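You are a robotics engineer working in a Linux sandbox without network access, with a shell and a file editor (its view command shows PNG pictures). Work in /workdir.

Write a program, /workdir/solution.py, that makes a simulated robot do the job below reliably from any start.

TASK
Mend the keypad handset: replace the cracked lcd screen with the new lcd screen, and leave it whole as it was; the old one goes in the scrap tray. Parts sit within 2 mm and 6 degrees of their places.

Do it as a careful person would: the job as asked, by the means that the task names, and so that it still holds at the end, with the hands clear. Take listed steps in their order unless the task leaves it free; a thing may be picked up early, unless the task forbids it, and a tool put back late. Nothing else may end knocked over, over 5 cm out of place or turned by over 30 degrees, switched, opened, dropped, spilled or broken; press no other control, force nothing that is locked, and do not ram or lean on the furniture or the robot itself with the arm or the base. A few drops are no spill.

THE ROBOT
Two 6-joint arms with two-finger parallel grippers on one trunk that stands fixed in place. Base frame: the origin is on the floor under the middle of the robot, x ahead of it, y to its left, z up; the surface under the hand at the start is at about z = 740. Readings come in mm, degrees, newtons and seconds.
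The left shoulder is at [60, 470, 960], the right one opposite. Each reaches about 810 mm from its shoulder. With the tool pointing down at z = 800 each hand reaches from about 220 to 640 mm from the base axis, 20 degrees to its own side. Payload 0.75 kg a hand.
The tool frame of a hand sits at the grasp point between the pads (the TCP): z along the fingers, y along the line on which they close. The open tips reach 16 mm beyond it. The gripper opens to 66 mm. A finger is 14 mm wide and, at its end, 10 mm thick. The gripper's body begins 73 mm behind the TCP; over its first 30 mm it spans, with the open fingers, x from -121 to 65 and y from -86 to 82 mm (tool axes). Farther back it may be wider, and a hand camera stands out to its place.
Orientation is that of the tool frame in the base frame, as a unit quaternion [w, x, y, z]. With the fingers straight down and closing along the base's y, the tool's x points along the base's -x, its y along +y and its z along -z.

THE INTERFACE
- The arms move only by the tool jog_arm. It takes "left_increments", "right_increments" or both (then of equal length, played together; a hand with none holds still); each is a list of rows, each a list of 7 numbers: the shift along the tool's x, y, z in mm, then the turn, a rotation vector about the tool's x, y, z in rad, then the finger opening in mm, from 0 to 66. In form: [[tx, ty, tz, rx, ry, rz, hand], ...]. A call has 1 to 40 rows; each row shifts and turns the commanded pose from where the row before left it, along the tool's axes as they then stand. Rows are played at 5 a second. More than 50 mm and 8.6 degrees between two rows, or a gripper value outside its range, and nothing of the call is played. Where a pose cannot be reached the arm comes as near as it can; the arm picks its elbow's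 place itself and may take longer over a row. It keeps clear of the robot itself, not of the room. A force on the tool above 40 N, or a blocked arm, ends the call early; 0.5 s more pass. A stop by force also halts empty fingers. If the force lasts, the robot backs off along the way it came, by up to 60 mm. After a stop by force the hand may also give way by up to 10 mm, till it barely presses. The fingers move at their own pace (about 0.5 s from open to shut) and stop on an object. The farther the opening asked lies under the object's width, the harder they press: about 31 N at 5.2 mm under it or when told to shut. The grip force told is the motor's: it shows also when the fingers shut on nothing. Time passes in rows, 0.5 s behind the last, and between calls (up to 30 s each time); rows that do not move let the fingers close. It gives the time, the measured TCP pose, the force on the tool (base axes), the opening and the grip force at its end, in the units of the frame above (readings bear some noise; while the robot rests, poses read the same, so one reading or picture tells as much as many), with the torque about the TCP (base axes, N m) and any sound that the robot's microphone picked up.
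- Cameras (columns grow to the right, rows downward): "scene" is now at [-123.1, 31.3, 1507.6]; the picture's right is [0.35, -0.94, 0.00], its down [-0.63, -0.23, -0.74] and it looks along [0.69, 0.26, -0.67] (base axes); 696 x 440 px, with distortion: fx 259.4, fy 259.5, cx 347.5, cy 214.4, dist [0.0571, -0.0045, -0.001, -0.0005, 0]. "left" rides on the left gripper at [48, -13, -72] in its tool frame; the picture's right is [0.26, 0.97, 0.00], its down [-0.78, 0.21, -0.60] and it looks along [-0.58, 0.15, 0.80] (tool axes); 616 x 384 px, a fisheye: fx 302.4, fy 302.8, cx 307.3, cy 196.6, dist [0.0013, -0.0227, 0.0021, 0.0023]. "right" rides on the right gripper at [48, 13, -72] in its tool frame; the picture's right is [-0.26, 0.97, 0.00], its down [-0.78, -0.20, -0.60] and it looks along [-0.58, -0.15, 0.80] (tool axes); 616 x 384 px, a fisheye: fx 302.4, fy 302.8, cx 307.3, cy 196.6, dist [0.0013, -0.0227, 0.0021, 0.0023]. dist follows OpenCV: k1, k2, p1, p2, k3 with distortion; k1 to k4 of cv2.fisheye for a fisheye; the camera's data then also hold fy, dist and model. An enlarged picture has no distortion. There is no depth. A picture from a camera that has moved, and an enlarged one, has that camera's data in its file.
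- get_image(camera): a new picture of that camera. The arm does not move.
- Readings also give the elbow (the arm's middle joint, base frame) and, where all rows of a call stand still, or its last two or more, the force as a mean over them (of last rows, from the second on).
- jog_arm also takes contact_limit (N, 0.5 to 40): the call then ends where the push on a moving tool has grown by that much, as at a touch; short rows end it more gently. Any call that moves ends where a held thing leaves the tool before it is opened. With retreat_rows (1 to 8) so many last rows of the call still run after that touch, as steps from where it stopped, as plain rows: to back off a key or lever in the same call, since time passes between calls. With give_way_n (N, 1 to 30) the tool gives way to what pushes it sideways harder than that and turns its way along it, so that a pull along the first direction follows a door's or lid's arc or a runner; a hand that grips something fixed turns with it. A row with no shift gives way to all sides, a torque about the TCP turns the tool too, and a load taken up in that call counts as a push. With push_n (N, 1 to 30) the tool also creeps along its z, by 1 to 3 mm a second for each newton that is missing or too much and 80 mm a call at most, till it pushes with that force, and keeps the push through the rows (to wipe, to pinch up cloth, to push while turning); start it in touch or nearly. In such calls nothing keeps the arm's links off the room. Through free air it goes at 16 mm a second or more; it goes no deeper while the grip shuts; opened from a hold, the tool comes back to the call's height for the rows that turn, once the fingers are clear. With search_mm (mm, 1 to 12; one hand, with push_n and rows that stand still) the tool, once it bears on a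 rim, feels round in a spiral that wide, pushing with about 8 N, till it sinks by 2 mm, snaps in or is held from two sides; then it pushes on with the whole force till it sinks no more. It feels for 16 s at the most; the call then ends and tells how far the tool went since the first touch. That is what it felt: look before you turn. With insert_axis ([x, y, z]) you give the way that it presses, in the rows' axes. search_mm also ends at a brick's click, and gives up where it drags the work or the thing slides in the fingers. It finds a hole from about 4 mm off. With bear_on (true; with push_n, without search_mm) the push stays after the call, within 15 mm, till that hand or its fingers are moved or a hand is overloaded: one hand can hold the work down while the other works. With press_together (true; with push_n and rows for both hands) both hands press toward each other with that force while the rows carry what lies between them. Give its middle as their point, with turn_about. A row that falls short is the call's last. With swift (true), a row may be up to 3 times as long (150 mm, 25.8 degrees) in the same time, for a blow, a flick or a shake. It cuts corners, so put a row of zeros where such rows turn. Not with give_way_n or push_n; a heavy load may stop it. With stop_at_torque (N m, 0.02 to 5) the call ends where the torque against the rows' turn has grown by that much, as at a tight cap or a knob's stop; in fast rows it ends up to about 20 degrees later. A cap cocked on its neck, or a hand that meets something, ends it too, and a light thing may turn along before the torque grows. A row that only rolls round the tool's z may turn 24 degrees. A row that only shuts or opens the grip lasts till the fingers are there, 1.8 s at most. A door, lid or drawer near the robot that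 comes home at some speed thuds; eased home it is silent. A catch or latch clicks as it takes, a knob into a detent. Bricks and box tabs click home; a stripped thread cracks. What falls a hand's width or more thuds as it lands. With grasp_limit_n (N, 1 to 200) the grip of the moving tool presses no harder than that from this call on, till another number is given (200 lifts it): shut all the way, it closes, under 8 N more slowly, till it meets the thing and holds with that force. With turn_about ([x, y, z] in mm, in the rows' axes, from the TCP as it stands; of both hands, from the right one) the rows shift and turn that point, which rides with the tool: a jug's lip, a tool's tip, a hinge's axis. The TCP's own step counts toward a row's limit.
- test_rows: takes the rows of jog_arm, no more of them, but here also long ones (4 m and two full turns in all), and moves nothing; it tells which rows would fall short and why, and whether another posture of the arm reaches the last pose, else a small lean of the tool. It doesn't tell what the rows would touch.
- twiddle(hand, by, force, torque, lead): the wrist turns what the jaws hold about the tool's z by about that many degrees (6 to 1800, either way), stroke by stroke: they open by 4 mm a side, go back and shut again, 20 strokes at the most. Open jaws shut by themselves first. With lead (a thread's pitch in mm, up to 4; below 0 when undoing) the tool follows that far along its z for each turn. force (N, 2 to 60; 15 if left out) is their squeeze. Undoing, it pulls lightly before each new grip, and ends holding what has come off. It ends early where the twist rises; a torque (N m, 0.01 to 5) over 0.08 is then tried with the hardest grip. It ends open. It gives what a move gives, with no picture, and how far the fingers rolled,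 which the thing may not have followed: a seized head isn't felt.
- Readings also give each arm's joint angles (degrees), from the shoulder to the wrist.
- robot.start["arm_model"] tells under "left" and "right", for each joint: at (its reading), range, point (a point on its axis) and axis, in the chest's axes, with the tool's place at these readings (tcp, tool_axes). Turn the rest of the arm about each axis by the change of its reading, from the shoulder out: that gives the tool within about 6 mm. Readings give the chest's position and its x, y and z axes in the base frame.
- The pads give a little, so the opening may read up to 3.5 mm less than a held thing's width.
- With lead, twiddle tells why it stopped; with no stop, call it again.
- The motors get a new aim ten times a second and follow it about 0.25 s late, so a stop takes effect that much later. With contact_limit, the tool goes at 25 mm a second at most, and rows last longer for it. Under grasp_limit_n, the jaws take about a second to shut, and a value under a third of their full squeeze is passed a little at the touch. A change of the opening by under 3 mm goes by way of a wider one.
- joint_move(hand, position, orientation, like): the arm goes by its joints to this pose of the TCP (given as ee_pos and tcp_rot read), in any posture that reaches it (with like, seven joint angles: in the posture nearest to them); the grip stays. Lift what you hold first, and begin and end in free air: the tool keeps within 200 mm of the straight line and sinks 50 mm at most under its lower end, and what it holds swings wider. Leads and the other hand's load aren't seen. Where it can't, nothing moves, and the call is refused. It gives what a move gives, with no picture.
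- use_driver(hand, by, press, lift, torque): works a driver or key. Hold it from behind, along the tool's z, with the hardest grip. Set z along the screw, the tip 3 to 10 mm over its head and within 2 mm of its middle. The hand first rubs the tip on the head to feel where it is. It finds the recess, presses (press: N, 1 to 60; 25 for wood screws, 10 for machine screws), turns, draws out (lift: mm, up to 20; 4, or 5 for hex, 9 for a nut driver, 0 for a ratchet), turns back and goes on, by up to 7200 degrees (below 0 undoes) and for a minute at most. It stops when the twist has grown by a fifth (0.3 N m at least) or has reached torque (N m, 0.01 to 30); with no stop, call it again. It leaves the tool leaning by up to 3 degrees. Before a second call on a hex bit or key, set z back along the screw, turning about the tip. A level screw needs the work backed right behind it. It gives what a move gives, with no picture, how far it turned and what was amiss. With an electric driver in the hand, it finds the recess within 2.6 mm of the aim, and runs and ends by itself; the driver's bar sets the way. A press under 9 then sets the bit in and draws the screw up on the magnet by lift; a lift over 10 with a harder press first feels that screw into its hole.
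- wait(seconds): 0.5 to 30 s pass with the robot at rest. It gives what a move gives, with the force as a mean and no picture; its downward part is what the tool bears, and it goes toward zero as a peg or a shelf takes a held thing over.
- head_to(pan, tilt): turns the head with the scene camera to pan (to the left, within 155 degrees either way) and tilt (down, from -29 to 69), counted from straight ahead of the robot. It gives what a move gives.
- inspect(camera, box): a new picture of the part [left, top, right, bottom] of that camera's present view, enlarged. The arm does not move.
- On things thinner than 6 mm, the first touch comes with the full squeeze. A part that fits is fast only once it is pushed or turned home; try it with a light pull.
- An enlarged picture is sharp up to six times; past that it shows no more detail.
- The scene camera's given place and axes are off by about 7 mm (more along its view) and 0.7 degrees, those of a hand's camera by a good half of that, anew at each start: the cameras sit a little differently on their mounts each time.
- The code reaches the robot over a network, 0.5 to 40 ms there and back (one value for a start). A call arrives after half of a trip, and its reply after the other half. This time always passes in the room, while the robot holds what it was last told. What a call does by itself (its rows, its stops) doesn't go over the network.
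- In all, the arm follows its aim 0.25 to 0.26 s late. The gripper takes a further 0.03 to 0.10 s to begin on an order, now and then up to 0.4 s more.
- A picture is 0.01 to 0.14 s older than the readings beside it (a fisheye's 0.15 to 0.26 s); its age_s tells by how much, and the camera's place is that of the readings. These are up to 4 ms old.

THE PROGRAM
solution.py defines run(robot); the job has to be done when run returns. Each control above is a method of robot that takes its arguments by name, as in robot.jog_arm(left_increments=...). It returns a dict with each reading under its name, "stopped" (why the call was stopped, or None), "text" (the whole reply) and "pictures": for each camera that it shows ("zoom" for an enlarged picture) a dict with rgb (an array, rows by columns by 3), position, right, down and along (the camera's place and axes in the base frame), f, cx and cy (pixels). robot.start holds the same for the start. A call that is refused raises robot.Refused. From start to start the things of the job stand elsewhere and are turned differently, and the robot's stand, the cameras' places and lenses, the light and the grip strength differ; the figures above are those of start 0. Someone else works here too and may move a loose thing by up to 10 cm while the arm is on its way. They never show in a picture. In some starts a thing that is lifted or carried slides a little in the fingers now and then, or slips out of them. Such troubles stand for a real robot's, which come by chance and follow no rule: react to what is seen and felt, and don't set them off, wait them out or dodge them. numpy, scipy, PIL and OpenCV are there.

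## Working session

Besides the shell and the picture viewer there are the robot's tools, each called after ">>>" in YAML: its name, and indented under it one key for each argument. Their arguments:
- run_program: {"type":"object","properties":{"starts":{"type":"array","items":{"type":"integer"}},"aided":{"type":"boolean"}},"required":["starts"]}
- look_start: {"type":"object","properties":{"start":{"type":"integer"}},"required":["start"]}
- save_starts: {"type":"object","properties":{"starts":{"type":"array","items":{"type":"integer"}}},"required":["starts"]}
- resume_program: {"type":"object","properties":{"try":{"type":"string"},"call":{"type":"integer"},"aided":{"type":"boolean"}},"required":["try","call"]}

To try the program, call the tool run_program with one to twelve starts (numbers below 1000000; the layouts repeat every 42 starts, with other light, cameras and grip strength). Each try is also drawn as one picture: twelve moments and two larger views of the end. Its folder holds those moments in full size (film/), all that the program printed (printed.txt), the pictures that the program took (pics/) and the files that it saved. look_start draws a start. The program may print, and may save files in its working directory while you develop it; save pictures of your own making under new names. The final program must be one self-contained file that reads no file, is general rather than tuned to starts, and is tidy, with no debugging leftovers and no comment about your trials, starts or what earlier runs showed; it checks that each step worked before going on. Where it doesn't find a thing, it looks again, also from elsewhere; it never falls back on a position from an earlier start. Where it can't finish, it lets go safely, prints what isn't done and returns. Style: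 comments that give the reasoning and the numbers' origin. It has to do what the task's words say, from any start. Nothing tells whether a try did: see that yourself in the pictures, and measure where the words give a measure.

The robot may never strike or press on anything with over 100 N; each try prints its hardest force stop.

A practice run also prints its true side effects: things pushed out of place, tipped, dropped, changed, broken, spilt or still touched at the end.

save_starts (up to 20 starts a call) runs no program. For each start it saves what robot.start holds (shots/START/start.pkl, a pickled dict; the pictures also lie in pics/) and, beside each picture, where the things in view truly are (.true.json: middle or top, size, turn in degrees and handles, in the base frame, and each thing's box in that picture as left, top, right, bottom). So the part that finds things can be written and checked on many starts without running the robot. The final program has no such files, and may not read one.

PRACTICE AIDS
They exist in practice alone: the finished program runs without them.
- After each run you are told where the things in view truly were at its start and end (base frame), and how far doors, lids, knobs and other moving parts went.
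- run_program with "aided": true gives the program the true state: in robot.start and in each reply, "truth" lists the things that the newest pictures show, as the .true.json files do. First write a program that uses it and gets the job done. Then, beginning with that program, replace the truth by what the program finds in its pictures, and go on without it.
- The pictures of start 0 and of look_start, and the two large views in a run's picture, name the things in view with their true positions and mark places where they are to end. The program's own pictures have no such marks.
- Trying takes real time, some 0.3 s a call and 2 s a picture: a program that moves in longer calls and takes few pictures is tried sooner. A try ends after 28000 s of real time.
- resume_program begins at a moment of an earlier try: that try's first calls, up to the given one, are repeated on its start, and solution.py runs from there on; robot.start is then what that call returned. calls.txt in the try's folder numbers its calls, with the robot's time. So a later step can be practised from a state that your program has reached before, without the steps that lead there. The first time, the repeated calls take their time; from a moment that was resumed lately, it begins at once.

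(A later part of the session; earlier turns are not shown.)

```bash
cd /workdir; cat dev/job.py; cat dev/hook.py; cat dev/mk.sh dev/s.sh dev/n.sh
```

```text
# ---------------------------------------------------------------- the job

def levelled(T):
    return pose(*T[:3, 3], yaw=yaw_of(T))


def tilt_of(T):
    return np.degrees(np.arccos(min(T[2, 2], 1.0)))


def lean_for(arm, T, least=FINGER_SKEW):
    """The least lean of the fingers with which the arm reaches frame T, up to 30 mm above it."""
    for lean in np.arange(least, 60):
        if arm.chain.reaches(T @ hand_pose(lean), lean):
            break
    return lean


class Job:
    def __init__(self, robot):
        self.robot = robot
        self.left, self.right = Arm(robot, "left"), Arm(robot, "right")
        self.arm = self.right
        self.scene = camera_pose(robot.start["pictures"]["scene"])
        self.scene_error = np.zeros(3)
        self.phone = Phone()
        self.board = Thing("spare screen board", board_edges, (85, 65), TABLE + 10, 3.0)
        self.tray = Thing("scrap tray", tray_edges, (40, 55), TABLE + 4, 3.0)
        self.front = Part("front", front_edges, (57.9, 25.2), (-2, 5.8),
                          [(-48.6, -8.3, 18.45, 4), (4.65, 45.05, 16.5, 4)], pose(), pose(2, -35, 4.9), 1.8, 3.5)
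        self.bezel = Part("bezel", bezel_edges, (25.2, 20.3), (0, 5.1),
                          [(-21.5, 21.5, 16.5, 1)], pose(23.9), pose(40, 28, -5), 2.0, 3.8)
        self.old = Part("cracked screen", lcd_edges, (23, 18), (0, 4), [], pose(23.85), None, 1.6, 1.6)
        self.new = Part("new screen", lcd_edges, (23, 18), (0, 4), [], pose(23.85), pose(-44, 28, 3), 1.7, 1.6)
        self.plan = [(self.park, self.front), (self.park, self.bezel), (self.scrap, self.old),
                     (self.seat, self.new), (self.seat, self.bezel), (self.seat, self.front)]

    @property
    def lean(self):
        """The lean with which the right hand reaches the screen's place; parts are taken with it."""
        return lean_for(self.right, levelled(self.phone.pose) @ self.new.seat)

    # ---- getting about

    def stand_aside(self, arm):
        if arm.tips[2, 3] < TABLE + 150:
            arm.move(raised(arm.tips, 60), step=15)
        aside = hand_pose(FINGER_SKEW, 300, 330 if arm is self.left else -330, TABLE + 240)
        arm.move(aside, step=40, free=False)
        arm.place(arm.joints_for(aside))

    def travel(self, target, grip=None):
        arm = self.arm
        if norm(gap(arm.tips, target)[:2]) > 20:
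            lowest = 0.0
            if arm.load:
                lowest = min(arm.load.corners(T @ arm.load.held)[:, 2].min() - T[2, 3] for T in (arm.tips, target))
            height = max(target[2, 3], self.phone.pose[2, 3] + 22 - lowest)
            if arm.tips[2, 3] < height - 4:
                arm.move(raised(arm.tips, height - arm.tips[2, 3]), step=12)
            if height > target[2, 3] + 4:
                arm.move(raised(target, height - target[2, 3]), grip=grip)
        arm.move(target, grip=grip)

    def use(self, arm):
        """Hands the work over to that arm; the other one makes room."""
        if arm is not self.arm:
            self.stand_aside(self.arm)
            self.arm = arm
        if not arm.calibrated:
            self.meet(self.phone if lean_for(arm, self.phone.pose) < 30 or arm is self.right else self.tray)

    # ---- looking with the scene camera

    def scene_view(self, spot, half_width, solids=()):
        way = spot - self.scene[:3, 3]
        self.robot.head_to(pan=float(np.degrees(np.arctan2(way[1], way[0]))),
                           tilt=float(min(np.degrees(np.arctan2(-way[2], norm(way[:2]))), 68)))
        lens = self.robot.start["pictures"]["scene"]
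        half = np.array([1, 0.72]) * lens["f"] * half_width / norm(way)
        middle = np.array([lens["cx"], lens["cy"]])
        picture = self.robot.inspect(camera="scene", box=[int(v) for v in (*(middle - half), *(middle + half))])
        picture = picture["pictures"]["zoom"]
        self.scene = moved(camera_pose(picture), self.scene_error)
        return prepare(picture, [part.solid(inv(self.scene) @ part.pose, 6) for part in solids])

    def spot(self, site, picture, x, y, radius):
        height = site.level if site.pose is None else site.pose[2, 3]
        fit = site.find(picture, inv(self.scene) @ pose(x, y, height), radius, 90, 0.5, 0.3)
        note("spot", site, fit, picture, self.scene)
        if fit.share < 0.45 or fit.hits < 16:
            return False
        site.pose = levelled(self.scene @ fit.T)
        return True

    def survey(self, *sites):
        self.stand_aside(self.arm)
        for y, half_width in [(-50, 560), (-250, 400), (150, 400), (-50, 700)]:
            picture = self.scene_view(np.array([450, y, TABLE]), half_width)
            sites = [site for site in sites if not self.spot(site, picture, 450, y, 380)]
            if not sites:
                return
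        raise Trouble(f"the {sites[0].name} was not found")

    def look_again(self, site):
        other = self.board if site is self.phone else self.phone
        if self.arm is self.right:
            over = pose(*other.pose[:2, 3], self.phone.pose[2, 3] + 28)
            self.travel(over @ hand_pose(lean_for(self.arm, over)))
            if self.spot(site, self.scene_view(site.pose[:3, 3], 300), *site.pose[:2, 3], 150):
                return
        self.survey(site)

    def hunt(self, part):
        self.stand_aside(self.arm)
        twins = [other for other in (self.old, self.new) if other is not part]
        for centre in (part.pose, self.phone.pose, self.board.pose, self.tray.pose):
            guess = pose(*centre[:2, 3], part.level + self.scene_error[2], yaw=yaw_of(part.pose))
            picture = self.scene_view(guess[:3, 3], 200, twins)
            fit = part.find(picture, inv(self.scene) @ guess, 150, 90 if part is self.bezel else 180, 0.5, 8, 8)
            note("hunt", part, fit, picture, self.scene)
            if fit.share > 0.6 and fit.hits > 30:
                part.pose, part.site = self.scene @ fit.T, None
                return
        raise Trouble(f"the {part.name} was not found")

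    # ---- looking with a hand's camera

    def view(self, points, solids=()):
        """A picture of the points, masked where the fingers or parts hide them."""
        arm, part = self.arm, self.arm.load
        if part:
            points = np.vstack([points, part.corners(arm.tips @ part.held, 4)])
        picture = arm.photo(points)
        hidden = finger_solids(arm.opening, inv(arm.camera))
        if part:
            self.see_held(prepare(picture))
            hidden.append(part.solid(inv(arm.camera) @ part.held, 1.2))
        return prepare(picture, hidden + [other.solid(inv(arm.eye) @ other.pose, 3) for other in solids])

    def see_held(self, picture):
        arm, part = self.arm, self.arm.load
        guess = inv(arm.camera) @ part.held
        fit = part.fit(picture, guess, [1.5, 0.5, 1.5, 3, 3, 2], 0.7)
        if fit.share < 0.75:
            fits = [part.fit(picture, guess, [1.5, 0.5, 1.5, 3, 3, 2], 2.0)]
            fits += [part.find(picture, guess @ pose(roll=roll, pitch=pitch), 12, 8, 3, 4, 1)
                     for roll, pitch in [(0, 0), (5, 0), (-5, 0), (0, 8), (0, -8), (0, 16), (0, -16)]]
            fit = max([fit] + fits, key=lambda f: f.hits)
        note("held", part, fit, picture, arm.camera, was=part.held)
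        if fit.share < 0.45:
            raise Trouble(f"the {part.name} does not show between the fingers")
        part.held = arm.camera @ fit.T

    def accept(self, site, fit):
        if fit.signs < 50 and (fit.hits < 12 or fit.share < 0.55) or fit.spread[:2].max() > 3.0:
            return False
        if site is self.phone:
            self.arm.level_by(fit.T)
        site.pose = self.arm.eye @ fit.T
        return True

    def meet(self, site):
        """A hand's first look, from high above, which shows how the hand is tilted."""
        arm = self.arm
        for attempt in range(3):
            if not arm.calibrated:
                arm.calibrate()
            above = levelled(site.pose) @ pose(-25 - 15 * attempt, 0, 90 + 20 * attempt)
            self.travel(above @ hand_pose(lean_for(arm, above)))
            picture = self.view(site.corners(site.pose, 50))
            fit = max((site.find(picture, inv(arm.eye) @ site.pose @ pose(z=z), 80, 20, 8, 3) for z in (0, -10, 10)),
                      key=lambda f: f.hits)
            note("meet", site, fit, picture, arm.eye)
            if arm.calibrated and self.accept(site, fit):
                arm.level_by(fit.T)
                site.pose = arm.eye @ fit.T
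                return
            self.survey(site)
        arm.calibrated = False
        raise Trouble(f"the {arm.side} hand's camera does not find its fingers and the {site.name}")

    def visit(self, site, hand, grip=None, height=2.5):
        """Brings the tips to hand, a pose in the site's frame, and sees the site from there."""
        arm = self.arm
        for _ in range(6):
            self.travel(levelled(site.pose) @ hand, grip)
            in_front = [self.front] if site is self.board and self.front.site is site else []
            for part in in_front:
                part.pose = site.pose @ part.place
            picture = self.view(site.corners(site.pose, 15), in_front)
            fit = site.find(picture, inv(arm.eye) @ levelled(site.pose), 35, 10, height, 0.6)
            note("visit", site, fit, picture, arm.eye)
            if not self.accept(site, fit):
                self.look_again(site)
            elif arm.off(site.pose @ hand) < 15:
                return picture
        raise Trouble(f"the hand's camera does not find the {site.name}")

    def glance(self):
        """A new picture of the phone after a short move, and its pose from that."""
        phone, arm = self.phone, self.arm
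        picture = self.view(phone.corners(phone.pose))
        fit = phone.fit(picture, inv(arm.eye) @ phone.pose, [1, 1, 1, 0.3, 0.3, 0.3])
        note("glance", phone, fit, picture, arm.eye)
        if not self.accept(phone, fit):
            raise Trouble("the phone is no longer where it was")
        return picture

    def see_lying(self, part, radius, picture=None):
        arm = self.arm
        picture = picture or self.view(part.corners(part.pose, radius))
        best = None
        trials = [(0, 0, 0)] + [(z, 0, 0) for z in (-6, 6, -12, 12, 18)]
        trials += [(z, roll, pitch) for z in (0, -8, 10) for roll, pitch in [(0, 15), (0, -15), (15, 0), (-15, 0)]]
        for z, roll, pitch in trials:
            guess = inv(arm.eye) @ raised(part.pose, z) @ pose(roll=roll, pitch=pitch)
            fit = part.find(picture, guess, radius, radius, 3, 4, 2)
            if best is None or fit.hits > best.hits:
                best = fit
            if best.share > 0.75 and best.hits > 40:
                break
        note("lying", part, best, picture, arm.eye, site=self.phone)
        if best.share < 0.6 or best.hits < 30:
            return False
        part.pose = arm.eye @ best.T
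        return True

    # ---- taking and letting go

    def grasp(self, part):
        frame = levelled(part.pose) if tilt_of(part.pose) < 5 else part.pose
        return frame @ part.hand(lean_for(self.arm, frame, FINGER_SKEW if part is self.old else self.lean))

    def locate(self, part):
        """Brings the open hand over the part and sees it there."""
        if part.site is self.phone:
            part.pose = self.phone.pose @ part.seat
            self.visit(self.phone, inv(self.phone.pose) @ raised(self.grasp(part), 30), part.width + 9)
            part.pose = self.phone.pose @ part.seat
            return
        followed = part.site is None
        for _ in range(5):
            if part.site and not followed:
                part.pose = part.site.pose @ part.place
            height = max(30, self.phone.pose[2, 3] + 22 - part.pose[2, 3])
            self.travel(raised(self.grasp(part), height), part.width + 9)
            if self.see_lying(part, 30 if part.site else 50):
                followed = True
                if self.arm.off(raised(self.grasp(part), height)) < 15:
                    return
            elif followed:
                self.hunt(part)
            else:
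                self.look_again(part.site)
                part.pose, followed = part.site.pose @ part.place, True
        raise Trouble(f"the hand's camera does not find the {part.name}")

    def sight(self, part):
        """Sees the part anew from close by; returns how far the fingers are from their place at it."""
        if part.site is self.phone:
            self.glance()
            part.pose = self.phone.pose @ part.seat
        elif not self.see_lying(part, 8):
            raise Trouble(f"the {part.name} is no longer where it was")
        return gap(inv(part.pose) @ self.grasp(part), inv(part.pose) @ self.arm.tips)

    def take(self, part):
        arm = self.arm
        arm.move(raised(self.grasp(part), 22), step=8, rest=False)
        arm.land(raised(self.grasp(part), 9))
        self.sight(part)
        arm.land_within(raised(self.grasp(part), 7), 1.2, 1.0, 4)
        for attempt in range(12):
            arm.land(self.grasp(part))
            off = self.sight(part)
            note("beside", off)
            if np.all(np.abs(off[:3]) < np.array([1.2, 0.35, 0.5]) * (1 + attempt / 8)):
                break
        else:
            raise Trouble(f"the fingers do not get down beside the {part.name}")
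        target = arm.tips
        arm.set_grip(0, grasp_limit_n=7)
        arm.set_grip(0, grasp_limit_n=200)
        note("gripped", gap(target, arm.tips), arm.opening)
        part.held = part.taken = inv(arm.tips) @ part.pose
        if not arm.holds(part):
            raise Trouble(f"the fingers did not get hold of the {part.name}")
        arm.load, part.site = part, None
        self.phone.closed = False
        target = arm.tips
        arm.move(raised(target, 10), step=1.5, free=False, rest=False)
        arm.move(raised(target, 22), step=6)

    def fetch(self, part):
        if self.arm.load is not part:
            self.use(self.right)
            self.locate(part)
            self.take(part)

    def let_go(self):
        arm, part = self.arm, self.arm.load
        arm.ease()
        part.pose, arm.load = arm.tips @ part.held, None
        arm.set_grip(part.width + 6)
        arm.move(raised(arm.tips, 8), step=2.5)
        arm.move(raised(arm.tips, 20), step=8)

    def set_down(self, target):
        arm = self.arm
        arm.move(raised(target, 26), step=8, rest=False)
        arm.land_within(raised(target, 14), 1.5, 1.0, 3)
        arm.land(target, free=False)
        note("set down", gap(target, arm.tips))
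        self.let_go()

    # ---- the steps

    def park(self, part):
        self.fetch(part)
        self.visit(self.board, pose(*part.rest[:2, 3], 42) @ inv(part.held), height=0.5)
        self.set_down(levelled(self.board.pose) @ raised(part.rest, 0.5) @ inv(part.held))
        if not self.see_lying(part, 12):
            raise Trouble(f"the {part.name} does not show where it was put down")
        part.lies_on(self.board, inv(self.board.pose) @ part.pose)
        note("parked", to_vector(part.place))

    def in_tray(self, part):
        corners = part.corners(inv(self.tray.pose) @ part.pose)
        note("in tray", to_vector(inv(self.tray.pose) @ part.pose))
        return np.all(np.abs(corners[:, :2]) < np.add(self.tray.half, 3)) and corners[:, 2].min() < 10

    def over_tray(self, part):
        """The hand's pose, in the tray's frame, from which the held part has least far to fall."""
        tray = levelled(self.tray.pose)
        for drop, back in [(3, 0), (3, 8), (10, 8), (17, 8), (25, 8)]:
            for lean in range(10, 50, 2):
                hand = inv(tray) @ outward(self.arm, tray) @ hand_pose(lean, -back)
                corners = part.corners(hand @ part.held)
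                hand = moved(hand, [*(hand[:2, 3] - corners[:, :2].mean(axis=0)), drop - corners[:, 2].min()])
                body = apply(tray @ hand, [61, 0, -88])
                if body[2] > self.phone.pose[2, 3] + 18 and self.arm.chain.reaches(tray @ hand, lean):
                    note("over tray", drop, back, lean)
                    return hand
        raise Trouble("the scrap tray is out of reach")

    def scrap(self, part):
        tray = self.tray
        if not self.arm.load:
            near = lean_for(self.left, levelled(part.pose)) < max(21, lean_for(self.right, levelled(part.pose)))
            self.use(self.left if near else self.right)
            self.locate(part)
            if self.in_tray(part):
                return
            self.take(part)
        hand = self.over_tray(part)
        self.visit(tray, raised(hand, 58 - hand[2, 3]))
        hand = self.over_tray(part)
        self.set_down(levelled(tray.pose) @ hand)
        part.pose = pose(*part.pose[:2, 3], tray.pose[2, 3], yaw=yaw_of(part.pose))
        picture = self.visit(tray, raised(hand, 58 - hand[2, 3]))
        if not self.see_lying(part, 30, picture) or not self.in_tray(part):
            raise Trouble(f"the {part.name} does not show in the tray")

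    def seat_pose(self, part):
        return self.phone.pose @ part.seat @ inv(part.held)

    def lower(self, part):
        """One go at bringing the held part down into its seat; tells whether it got there."""
        arm = self.arm
        arm.land_within(raised(self.seat_pose(part), part.rim + 2.5), 0.9, 1.0, 3)
        self.glance()
        if not part.well_held():
            return False
        note("down", arm.land(raised(self.seat_pose(part), part.rim - 1.2), free=False), arm.force)
        pushes = [6, 11, 17]
        for _ in range(8):
            self.glance()
            at = to_vector(inv(self.phone.pose @ part.seat) @ arm.tips @ part.held)
            note("at", at)
            home = at[2] < 0.6 and norm(at[:2]) < 1.2
            if home and (part is self.new or "snap" in arm.sounds):
                return True
            if norm(at[:2]) > 2.2 or not pushes or not part.well_held():
                return False
            if home:
                arm.stir(arm.tips, pushes.pop(0), 0.5)
            else:
                arm.stir(self.seat_pose(part), 1.5)
            note("stirred", arm.force)
        return False

    def seat(self, part):
        self.fetch(part)
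        arm, phone = self.arm, self.phone
        self.visit(phone, raised(part.seat, 24) @ inv(part.held))
        arm.land(raised(self.seat_pose(part), part.rim + 6))
        for _ in range(12):
            if not part.well_held():
                self.plan.insert(0, (self.park, part))
                raise Trouble(f"the {part.name} has slid in the fingers")
            arm.sounds = ""
            if self.lower(part):
                break
        else:
            raise Trouble(f"the {part.name} does not go into its seat")
        self.let_go()
        phone.closed = part is self.front
        self.see_lying(part, 8, self.glance())
        part.lies_on(phone, part.seat)

    def begin(self):
        right, phone, board = self.right, self.phone, self.board
        self.stand_aside(self.left)
        self.survey(phone, board, self.tray)
        spotted = phone.pose
        self.use(right)
        picture = self.visit(phone, raised(self.front.hand(self.lean), 30), 60)
        phone.learn_signs(picture, inv(right.eye) @ phone.pose)
        self.scene_error = (phone.pose[:3, 3] - spotted[:3, 3]).clip(-20, 20)
        for site in (board, self.tray):
            site.pose = moved(site.pose, self.scene_error)
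        for part in (self.front, self.bezel, self.old):
            part.lies_on(phone, part.seat)
        note("lean", self.lean, to_vector(right.twist), self.scene_error)
        self.new.lies_on(board, self.new.rest)
        self.locate(self.new)
        if self.new.site:
            board.pose = levelled(self.new.pose) @ inv(self.new.rest)

    def recover(self):
        arm, part = self.arm, self.arm.load
        if part and not arm.holds(part):
            T = arm.tips @ part.held
            part.pose, arm.load = pose(*T[:2, 3], part.level + self.scene_error[2], yaw=yaw_of(T)), None
        if not arm.load:
            arm.send([raised(arm.command, 6)] * 2, min(arm.opening + 8, 66))
        arm.send([raised(arm.command, height) for height in (8, 20, 35, 35)])
        arm.place(arm.q)

    def mend(self):
        self.begin()
        troubles = 0
        while self.plan:
            step, part = self.plan[0]
            note("=====", step.__name__, part.name)
            try:
                step(part)
                self.plan.pop(0)
            except Trouble as trouble:
                note("TROUBLE", trouble)
                troubles += 1
                if troubles > 5:
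                    raise
                self.recover()
        self.stand_aside(self.arm)


def run(robot):
    Job(robot).mend()


# ---------------- dev only
import pickle, traceback
from PIL import Image
np.set_printoptions(linewidth=200,formatter={'float':lambda x:'%.2f'%x})
class Log:
    def __init__(s,robot):
        s.robot=robot; s.start=robot.start; s.Refused=robot.Refused; s.log=[]
    def __getattr__(s,n):
        f=getattr(s.robot,n)
        def g(**kw):
            r=f(**kw)
            d={k:v for k,v in r.items() if k not in('pictures',)}
            s.log.append((n,kw,d))
            for l in r['text'].split('\n'):
                if l.startswith('heard') or 'stopped' in l or 'out of reach' in l: note('   >>',l)
            return r
        return g
_N={'n':0,'pic':None,'lines':[],'robot':None}
def note(*w,site=None,was=None):
    c=len(_N['robot'].log)
    if len(w)==5 and isinstance(w[2],Fit):
        what,th,fit,pic,eye=w
        if pic['rgb'] is not _N['pic']:
            _N['pic']=pic['rgb']; _N['n']+=1; _N['fits']=[]
            Image.fromarray(pic['rgb']).save('k%03d.jpg'%_N['n'],quality=97)
        _N['fits'].append((what,th.name,fit.T,th.model(fit.T)))
        pickle.dump(dict(pic={**{k:v for k,v in pic.items() if k not in('rgb','colours')},'clear':cv2.imencode('.png',np.uint8(pic['clear']))[1]},fits=_N['fits'],eye=eye,call=c),open('k%03d.pkl'%_N['n'],'wb'))
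        T=eye@fit.T if site is None else inv(site.pose)@eye@fit.T
        if was is not None: T=inv(was)@eye@fit.T
        line='%d k%d %s %s %d/%d+%d %s'%(c,_N['n'],what,th.name,fit.hits,fit.shown,getattr(fit,'signs',0),to_vector(T))
    else: line='%d   '%c+' '.join(str(x) for x in w)
    _N['lines'].append(line)
_run=run
def run(robot):
    robot=Log(robot); _N['robot']=robot
    try: _run(robot)
    except Exception:
        _N['lines'].append(traceback.format_exc()); print(traceback.format_exc()[-150:])
    finally:
        L=_N['lines']; print('calls',len(robot.log),'downs',sum(' down [' in l and 'set' not in l for l in L),'stirs',sum('stirred' in l for l in L),'lands',sum(' land ' in l for l in L),[l[:90] for l in L if 'TROUBLE' in l])
        open('notes.txt','w').write('\n'.join(_N['lines'])+'\n')
        pickle.dump(({k:v for k,v in robot.start.items() if k!='pictures'},robot.log),open('log.pkl','wb'))
#!/bin/bash
cd /workdir; cat dev/core.py dev/things.py dev/job.py "$@" > solution.py; python3 -c "import solution"
#!/bin/bash
# s.sh run : short story of a run
/workdir/dev/n.sh $1 "spot|glance| land |held |visit|lying|stirred|in tray|over tray|set down|parked|lean|meet" | sed -E 's/\[([^ ]+ [^ ]+ [^ ]+) [^]]*\]/[\1]/; s/\] \[.*/]/' | awk '/beside/{n++;last=$3" "$4" "$5;next} {if(n){printf " %dx%s",n,last;n=0} if($2=="=====") printf "\n%s %s %s:",$1,$3,$4; else {$1=""; sub(/>> heard: /,""); printf "%s",$0}} END{print ""}' | cut -c1-${2:-900}
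#!/bin/bash
# n.sh run [pattern to drop]
cat /workdir/runs/$1*/notes.txt | grep -E "^[0-9]|Error|Trouble:" | grep -Ev "${2:-glance|held|visit|spot}" | cut -c1-120 | sed 's/  */ /g; s/\([[ -]\)0\./\1./g'
```

```bash
cd /workdir; ls runs | tail -12; grep -nE "^(1[5-9][0-9]|20[0-9]) " runs/028_start16/notes.txt | cut -d: -f2- | cut -c1-130 | sed 's/  */ /g' | head -90
```

```text
022_start2
023_start2
024_start2
025_start0
025_start1
026_start0
026_start3
027_start0
027_start16
027_start8
028_start16
028_start5
151 land [0.38 -0.70 0.44 0.08 -0.11 0.23]
152 k38 held new screen 60/71+0 [-0.07 0.01 0.02 0.02 0.04 -0.03]
152 k38 glance phone holder 45/46+116 [417.80 51.52 772.13 -0.03 0.04 -1.04]
153 down [0.04 0.02 -0.71 -0.02 0.16 -0.13] [-11.50 -17.70 3.90]
154 k39 held new screen 60/71+0 [-0.09 -0.01 -0.01 -0.03 0.19 -0.03]
154 k39 glance phone holder 43/46+123 [418.32 51.36 771.88 -0.09 -0.04 -1.14]
154 at [-0.58 0.22 -0.10 0.05 0.40 -0.07]
159 k40 glance phone holder 57/66+114 [417.82 51.20 772.09 0.09 0.13 -1.30]
159 k40 lying new screen 70/71+0 [23.25 0.37 0.05 -0.09 0.04 0.01]
159 ===== seat bezel
161 k41 lying bezel 62/67+0 [-9.24 -157.57 -24.36 0.64 -0.61 -14.83]
164 k42 lying bezel 52/67+0 [-9.67 -157.99 -24.47 0.65 -0.54 -14.69]
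165 land [-0.48 0.98 -0.67 0.21 -0.21 0.02]
167 k43 lying bezel 52/67+0 [-9.82 -157.56 -24.23 0.79 -0.56 -14.60]
167 beside [-0.73 -0.29 0.49 0.12 -0.12 -0.12]
169 gripped [1.07 0.67 -0.02 0.02 0.12 -0.36] 39.7
174 k44 held bezel 66/67+0 [1.03 0.60 0.08 0.04 0.12 -0.44]
174 k44 visit phone holder 42/53+131 [418.03 51.41 772.04 0.19 -0.14 -1.06]
176 land [-0.78 0.81 -0.40 0.23 -0.11 0.06]
177 land [0.32 0.94 1.24 -0.16 -0.45 0.15]
178 land [-0.64 -0.43 -0.29 -0.09 -0.19 0.26]
179 k45 held bezel 65/67+0 [-0.18 -0.03 0.05 0.10 0.09 -0.03]
179 k45 glance phone holder 46/48+34 [419.48 51.58 772.32 -0.07 0.09 -0.96]
180 down [-0.01 -0.13 1.16 0.13 -0.01 0.18] [-9.80 -17.70 3.00]
181 k46 held bezel 65/67+0 [-0.00 -0.02 -0.01 -0.03 -0.01 0.01]
181 k46 glance phone holder 43/48+34 [419.37 51.69 772.62 0.18 0.04 -1.02]
181 at [0.12 -0.22 3.43 -0.07 -0.06 0.23]
182 stirred [7.30 15.50 3.20]
183 k47 held bezel 58/67+0 [-0.30 0.04 0.10 -0.11 3.49 -0.07]
183 k47 glance phone holder 41/42+34 [419.74 51.53 772.57 -0.15 -0.01 -1.09]
183 at [1.27 1.71 1.99 0.29 2.99 0.65]
184 stirred [7.40 14.90 2.90]
185 k48 held bezel 61/67+0 [0.00 0.01 0.02 0.01 0.10 0.04]
185 k48 glance phone holder 42/48+32 [419.69 51.69 772.26 -0.14 -0.10 -1.01]
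185 at [1.96 1.70 1.99 0.47 3.09 0.62]
186 land [0.31 1.00 -0.35 0.01 -0.21 0.06]
187 land [0.08 0.84 1.14 0.16 -0.03 -0.08]
188 land [0.30 -0.17 1.06 0.07 -0.21 0.12]
189 k49 held bezel 61/67+0 [0.35 -0.02 -0.20 -0.09 -0.20 -0.28]
189 k49 glance phone holder 41/47+31 [419.46 52.31 773.16 0.43 -0.08 -0.77]
190 down [-0.33 1.54 0.44 0.32 -0.14 -0.10] [1.40 4.60 0.70]
191 k50 held bezel 60/67+0 [-0.30 -0.01 0.13 0.08 0.13 0.20]
191 k50 glance phone holder 44/49+33 [420.53 52.04 772.93 -0.20 0.06 -0.83]
191 at [-1.74 1.76 3.45 0.59 -0.07 0.12]
192 land [-0.02 -0.43 0.32 0.07 0.22 -0.01]
193 k51 held bezel 55/67+0 [0.14 0.00 -0.08 -0.06 -0.06 -0.07]
193 k51 glance phone holder 41/48+32 [419.53 52.22 772.65 0.21 0.04 -0.91]
194 down [-0.92 0.02 -0.07 0.28 -0.11 -0.04] [-9.40 -17.50 3.20]
195 k52 held bezel 59/67+0 [-0.04 -0.09 0.02 0.11 0.04 0.10]
195 k52 glance phone holder 41/50+35 [420.80 52.18 772.99 -0.12 0.04 -0.86]
195 at [-2.23 -0.10 2.20 0.52 -0.10 0.03]
196 land [-0.08 -0.13 1.24 0.09 -0.29 0.02]
197 land [-0.23 -0.33 0.01 0.11 -0.09 -0.35]
198 k53 held bezel 62/67+0 [-0.11 0.08 0.08 0.01 -0.02 -0.06]
198 k53 glance phone holder 42/51+34 [421.03 52.04 773.00 -0.09 -0.21 -0.98]
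199 down [-0.07 0.41 0.99 0.35 -0.09 0.10] [-9.30 -16.50 3.50]
200 k54 held bezel 56/67+0 [-0.08 -0.02 -0.02 -0.12 0.12 -0.11]
200 k54 glance phone holder 47/50+26 [420.89 52.39 773.24 0.03 0.13 -0.87]
200 at [-0.04 0.02 3.47 0.20 -0.10 -0.10]
201 stirred [0.50 2.90 3.00]
202 k55 held bezel 57/67+0 [-0.06 0.02 -0.03 -0.00 1.57 0.06]
202 k55 glance phone holder 44/49+28 [419.20 52.16 772.84 0.14 0.04 -0.82]
202 at [2.86 1.71 2.83 0.28 1.19 0.12]
203 land [-0.59 -0.21 -0.59 0.13 0.13 -0.06]
204 k56 held bezel 48/67+0 [-0.22 -0.02 0.12 0.03 0.04 0.08]
204 k56 glance phone holder 39/47+36 [420.80 52.53 773.01 -0.06 0.03 -0.80]
205 down [0.24 0.44 1.38 0.30 -0.14 0.12] [-9.20 -18.10 3.80]
206 k57 held bezel 53/67+0 [0.09 0.02 -0.05 -0.03 -0.02 -0.05]
206 k57 glance phone holder 43/51+32 [420.69 52.76 773.31 0.01 -0.12 -0.79]
206 at [0.45 0.27 3.56 0.26 -0.04 0.04]
207 stirred [1.50 2.70 3.60]
208 k58 held bezel 51/67+0 [-0.10 -0.00 -0.04 -0.09 3.22 -0.08]
208 k58 glance phone holder 40/48+38 [420.87 52.37 773.25 -0.07 0.00 -0.82]
208 at [0.82 1.45 2.07 0.38 2.99 0.11]
208 TROUBLE the bezel has slid in the fingers
```

```bash
cd /workdir; cat dev/see.py dev/tr.py; ls runs/028_start16 | head -20; ls runs/028_start16/film
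```

```text
# usage: see.py run cols scale k1 k2 ...   (draws the fits of kept pictures)
exec(open('/workdir/dev/off.py').read())
ims=[]
for k in sys.argv[4:]:
    raw=k.endswith('r'); k=int(k.rstrip('r'))
    d=K(sys.argv[1],k); p=d['pic']
    im=p['rgb'].copy()
    if not raw: im[cv2.morphologyEx(np.uint8(p['clear']),cv2.MORPH_GRADIENT,np.ones((2,2),np.uint8))>0]=(0,255,255)
    for what,name,T,e in ([] if raw else d['fits']):
        if not len(e): continue
        sp,ok,_=measure_edges(p,T,e,3.0); ok&=np.abs(misses(p,T,e,sp))<1
        a,b,_=piece_pixels(p,T,e)
        for u,v,o in zip(a,b,ok):
            if np.abs(np.r_[u,v]).max()<5000: cv2.line(im,tuple(np.rint((u*.8+v*.2)*8).astype(int)),tuple(np.rint((u*.2+v*.8)*8).astype(int)),(0,255,0) if o else (255,0,255),1,cv2.LINE_AA,3)
    cv2.putText(im,str(k),(5,25),0,.9,(255,255,0),2); ims.append(im)
show(ims,int(sys.argv[2]),scale=float(sys.argv[3]))
import pickle,glob,sys
run=sys.argv[1]; D=glob.glob('/workdir/runs/%s'%(run.replace(':','_start') if ':' in run else run+'_*'))[0]
s,log=pickle.load(open(D+'/log.pkl','rb'))
a,b=int(sys.argv[2]),int(sys.argv[3]); last={}
for i,(n,kw,d) in enumerate(log,1):
    if not a<=i<=b: continue
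    out=[]
    for it in d.get('truth') or []:
        if any(w in it['name'] for w in sys.argv[4:]):
            k='%s y%d t%d %s'%([int(v) for v in it['centre']],it['yaw'],it['tilt'],[int(v) for v in it['foot_top_z']])
            if last.get(it['name'])!=k: out.append(it['name'][:12]+' '+k)
            last[it['name']]=k
    if out or d.get('heard'): print(i,d.get('heard') or '',' | '.join(out))
calls.txt
film
film.png
k001.jpg
k001.pkl
k002.jpg
k002.pkl
k003.jpg
k003.pkl
k004.jpg
k004.pkl
k005.jpg
k005.pkl
k006.jpg
k006.pkl
k007.jpg
k007.pkl
k008.jpg
k008.pkl
k009.jpg
00_0s.png
01_41s.png
02_63s.png
03_103s.png
04_132s.png
05_183s.png
06_230s.png
07_323s.png
08_407s.png
09_562s.png
10_659s.png
11_743s.png
```

```bash
cd /workdir; python3 dev/see.py 028:16 2 0.8 39 44 45 47; python3 dev/tr.py 028:16 170 210 bezel new
```

```text
170  new lcd scre [439, 50, 772] y-90 t0 [770, 774] | screen bezel [400, -112, 756] y-107 t1 [754, 759]
171  screen bezel [400, -111, 768] y-107 t1 [765, 771]
172  screen bezel [400, -111, 797] y-107 t0 [794, 800]
173  screen bezel [441, 51, 793] y-90 t1 [790, 795]
175  screen bezel [440, 48, 783] y-90 t0 [780, 786]
176  screen bezel [439, 50, 779] y-90 t0 [776, 781]
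177  screen bezel [440, 51, 780] y-90 t0 [778, 783]
178  screen bezel [439, 49, 779] y-90 t0 [776, 781]
180  screen bezel [441, 50, 776] y-90 t0 [774, 779]
182  screen bezel [443, 52, 775] y-89 t3 [771, 779]
184  screen bezel [444, 52, 775] y-89 t3 [771, 779]
186  screen bezel [442, 50, 778] y-90 t0 [775, 781]
187  screen bezel [442, 50, 780] y-90 t0 [777, 782]
188  screen bezel [442, 49, 779] y-90 t0 [777, 782]
190  screen bezel [441, 52, 776] y-90 t0 [774, 779]
192  screen bezel [443, 49, 780] y-90 t0 [777, 782]
194  screen bezel [440, 50, 775] y-90 t0 [773, 778]
196  screen bezel [442, 50, 780] y-90 t0 [778, 783]
197  screen bezel [442, 50, 779] y-90 t0 [777, 782]
199  screen bezel [443, 50, 776] y-90 t0 [774, 779]
201  screen bezel [444, 52, 776] y-90 t1 [773, 779]
203  screen bezel [441, 49, 778] y-90 t0 [776, 781]
205  screen bezel [443, 50, 776] y-90 t0 [774, 779]
207  screen bezel [444, 51, 775] y-90 t3 [771, 779]
209  screen bezel [441, 47, 789] y-90 t4 [784, 793]
210  screen bezel [442, 48, 795] y-90 t4 [791, 799]
```

View /tmp/m.png

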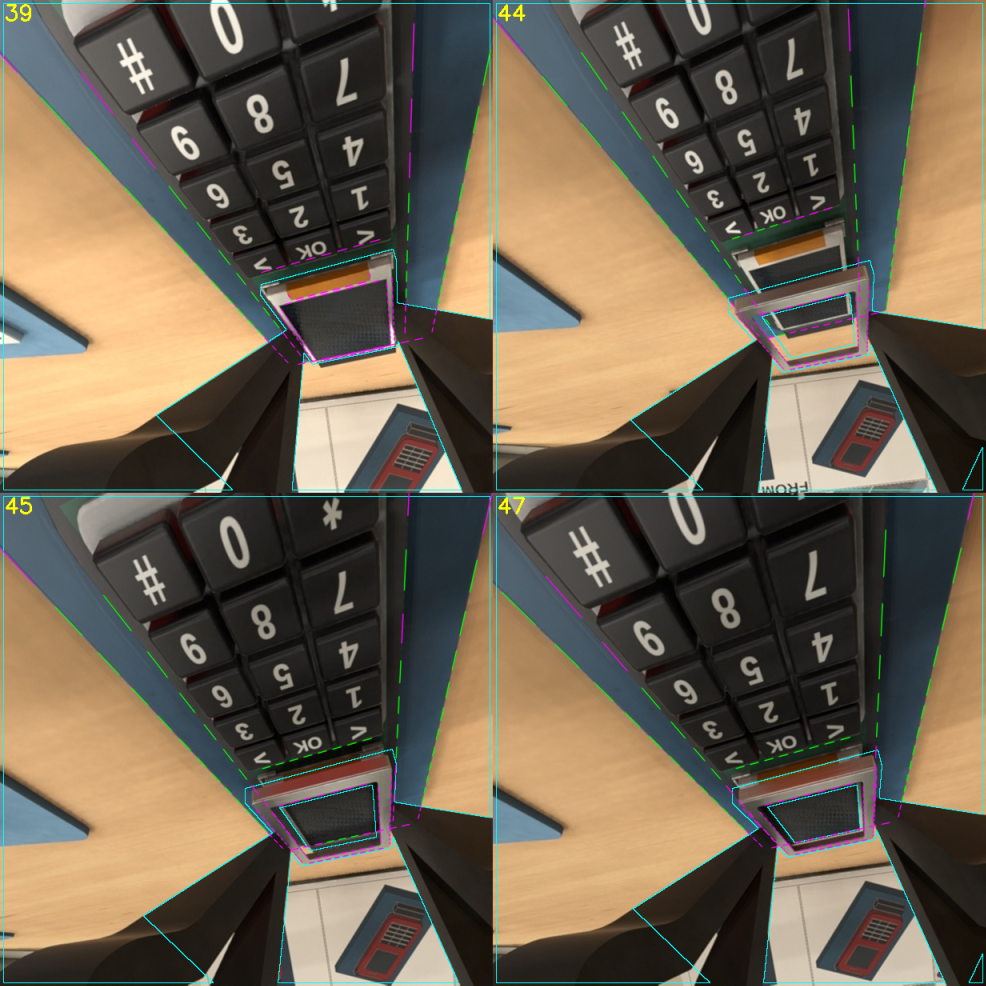

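```bash
cd /workdir; cat dev/off.py; grep -hE "glance|visit phone" runs/028_start5/notes.txt | awk '{print $1,$2,$3,$6}' | tr '\n' ';' ; echo; for r in 027_start16 027_start0 027_start8; do echo $r; grep -hE "glance|visit phone" runs/$r/notes.txt | awk '{print $2,$6}' | tr '\n' ';'; echo; done
```

```text
import sys,json,glob,pickle; sys.path.insert(0,'/workdir/dev')
exec(open('/workdir/dev/core.py').read()); exec(open('/workdir/dev/devtools.py').read())
from scipy.optimize import least_squares
def kept(f):
    d=pickle.load(open(f+'.pkl','rb')); d['pic']['rgb']=np.array(Image.open(f+'.png').convert('RGB')); return d
def ortho(pic,T,x,y,z,s,grid=10):
    X,Y=np.meshgrid(x[1]-(np.arange(int((x[1]-x[0])*s))+.5)/s,y[1]-(np.arange(int((y[1]-y[0])*s))+.5)/s,indexing='ij')
    uv=pixels(pic,apply(T,np.stack([X,Y,0*X+z],-1))).astype(np.float32)
    im=cv2.remap(pic['rgb'],uv[...,0],uv[...,1],cv2.INTER_CUBIC)
    if grid:
        for a in range(int(np.ceil(x[0]/grid))*grid,x[1],grid):
            for b in range(int(np.ceil(y[0]/grid))*grid,y[1],grid):
                cv2.circle(im,(int((y[1]-b)*s),int((x[1]-a)*s)),2 if a==0 or b==0 else 1,(255,0,255),-1)
    return im
def bundle(pics,Ts,modelf,par,free,rngs=(8,4,3)):
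    par=dict(par);Ts=list(Ts)
    for rng in rngs:
        eyes=[inv(T)[:3,3] for T in Ts]; D=[]
        for i,(p,T,e) in enumerate(zip(pics,Ts,eyes)):
            M,ok,_=measure_edges(p,T,modelf(par,e,i),rng);D.append((M,ok))
        n=len(free);v=np.zeros(n+6*len(pics))
        def res(i,v):
            q=dict(par);q.update({k:par[k]+x for k,x in zip(free,v)})
            return misses(pics[i],Ts[i]@from_vector(v[n+6*i:n+6*i+6]),modelf(q,eyes[i],i)[D[i][1]],D[i][0][D[i][1]])
        r=[];J=[]
        for i in range(len(pics)):
            r0=res(i,v);Ji=np.zeros((len(r0),len(v)))
            for k in [*range(n),*range(n+6*i,n+6*i+6)]:
                u=v.copy();u[k]+=1e-4;Ji[:,k]=(res(i,u)-r0)/1e-4
            r.append(r0);J.append(Ji)
        r=np.concatenate(r);J=np.vstack(J)
        for sc in (4,2,1,1,1,1,1):
            s=sc*rng/6;w=s**2/(s**2+(r+J@v)**2)**2
            H=J.T@(w[:,None]*J)+np.diag(np.r_[np.ones(n)*.1,np.ones(len(v)-n)*.05]);v=np.linalg.solve(H,-J.T@(w*r))
        par.update({k:par[k]+x for k,x in zip(free,v)})
        Ts=[T@from_vector(v[n+6*i:n+6*i+6]) for i,T in enumerate(Ts)]
    sd=np.sqrt(np.diag(inv(H)))[:n]*.4
    print('med %.2f'%np.median(np.abs(r+J@v)),' '.join('%s=%.2f(%.2f)'%(k,par[k],s) for k,s in zip(free,sd)))
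    return par,Ts
def rectn(x0,x1,y0,y1,z,c,m=1,n=(5,5),sides='rfln'):
    ends={"r":((x0+m,y0,z),(x1-m,y0,z)),"f":((x1,y0+m,z),(x1,y1-m,z)),"l":((x1-m,y1,z),(x0+m,y1,z)),"n":((x0,y1-m,z),(x0,y0+m,z))}
    return np.vstack([line(*ends[s],c,norm(np.subtract(*ends[s]))/n[s in'fn']) for s in sides]+[np.zeros((0,9))])
def show(ims,cols,f='/tmp/m.png',scale=1):
    H=max(i.shape[0] for i in ims);W=max(i.shape[1] for i in ims);m=np.zeros((H*((len(ims)+cols-1)//cols),W*cols,3),np.uint8)
    for k,i in enumerate(ims): m[k//cols*H:k//cols*H+i.shape[0],k%cols*W:k%cols*W+i.shape[1]]=i
    if scale!=1:m=cv2.resize(m,None,fx=scale,fy=scale,interpolation=cv2.INTER_AREA)
    Image.fromarray(m).save(f)
def K(run,k):
    D=glob.glob('/workdir/runs/%s'%(run.replace(':','_start') if ':' in run else run+'_*'))[0]+'/'
    d=pickle.load(open(D+'k%03d.pkl'%k,'rb')); d['pic']['rgb']=np.array(Image.open(D+'k%03d.jpg'%k)); c=d['pic'].get('clear'); d['pic']=prepare(d['pic'])
    if c is not None: d['pic']['clear']=np.float32(cv2.imdecode(c,0))
    return d
np.set_printoptions(linewidth=200,formatter={'float':lambda x:'%.2f'%x})
14 k3 visit 103/134+0;18 k5 visit 106/134+131;21 k6 glance 122/131+125;24 k7 glance 109/130+132;41 k10 visit 63/69+116;44 k11 glance 56/63+129;48 k12 glance 48/60+126;50 k13 glance 52/61+126;52 k14 glance 53/61+126;79 k18 visit 66/66+117;82 k19 glance 58/58+109;85 k20 glance 52/57+122;134 k30 visit 49/49+114;138 k31 glance 45/47+126;140 k32 glance 46/47+125;142 k33 glance 44/46+124;144 k34 glance 44/46+120;146 k35 glance 46/47+115;148 k36 glance 49/54+126;150 k37 glance 46/54+129;155 k38 glance 60/66+111;174 k44 visit 44/49+122;177 k45 glance 44/44+98;179 k46 glance 38/39+100;181 k47 glance 37/39+92;184 k48 glance 36/39+102;186 k49 glance 42/43+99;188 k50 glance 35/37+97;190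 k51 glance 36/38+96;192 k52 glance 39/42+97;194 k53 glance 40/42+94;196 k54 glance 40/46+114;198 k55 glance 34/44+123;200 k56 glance 39/44+120;202 k57 glance 36/44+125;207 k58 glance 59/65+110;222 k62 visit 28/35+103;225 k63 glance 18/26+128;227 k64 glance 30/38+131;229 k65 glance 30/31+46;231 k66 glance 24/25+111;236 k67 glance 94/132+136;
027_start16
k3 126/137+0;k5 122/136+134;k6 122/133+133;k7 113/131+132;k8 109/131+133;k9 108/131+135;k10 110/131+138;k13 61/70+127;k14 60/66+119;k15 46/61+128;k16 46/61+129;k17 62/68+120;k18 51/65+106;k19 45/61+132;k20 45/61+131;k21 46/61+130;k25 67/67+121;k26 59/60+101;k27 47/53+102;k28 48/55+97;k29 49/55+97;k37 50/50+125;k38 43/46+112;k39 45/46+117;k40 60/68+105;k47 46/56+127;k48 49/49+111;k49 45/48+102;k50 45/48+33;k51 39/47+34;k52 45/50+30;k53 43/48+27;k54 41/47+27;k55 44/49+28;k56 45/50+25;k57 41/48+34;k58 39/47+32;k59 43/49+27;k60 40/48+28;k61 42/48+27;k62 44/51+33;k63 42/48+30;k64 45/50+26;
027_start0
k3 103/133+0;k5 108/134+129;k6 106/131+137;k7 100/129+129;k8 102/129+130;k11 64/70+129;k12 55/64+121;k13 49/61+119;k14 52/63+122;k15 51/63+123;k19 65/65+115;k20 51/57+111;k21 50/55+107;k22 50/55+107;k28 48/48+114;k29 43/47+117;k30 45/55+119;k31 46/54+122;k32 45/54+123;k33 59/65+129;k38 51/56+122;k39 41/44+120;k40 42/42+112;k41 41/44+120;k42 40/43+118;k43 39/44+130;k44 39/43+130;k45 39/43+130;k46 40/44+122;k47 38/43+131;k48 39/43+131;k49 60/68+117;k55 25/36+130;k56 14/25+122;k57 26/39+133;k58 16/25+123;k59 26/39+133;k60 26/26+122;k61 103/131+134;
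027_start8
k3 122/135+0;k5 119/135+132;k6 122/133+131;k7 112/129+132;k8 113/130+132;k9 115/131+131;k10 112/130+133;k13 67/68+133;k14 56/63+123;k15 56/62+113;k16 53/60+110;k17 51/60+117;k18 53/60+111;k21 69/69+132;k22 56/62+122;k23 51/56+114;k35 51/51+126;k36 47/52+112;k37 46/53+117;k38 64/64+108;k43 51/51+129;k44 41/46+110;k45 45/51+106;k53 51/51+121;k54 37/40+118;k55 42/49+112;k56 42/49+116;k57 42/49+113;k58 42/49+115;k59 38/39+116;k60 39/43+117;k61 42/48+120;k62 66/66+111;k67 28/35+127;k68 33/38+125;k69 25/33+132;k70 25/25+121;k71 117/133+135;
```

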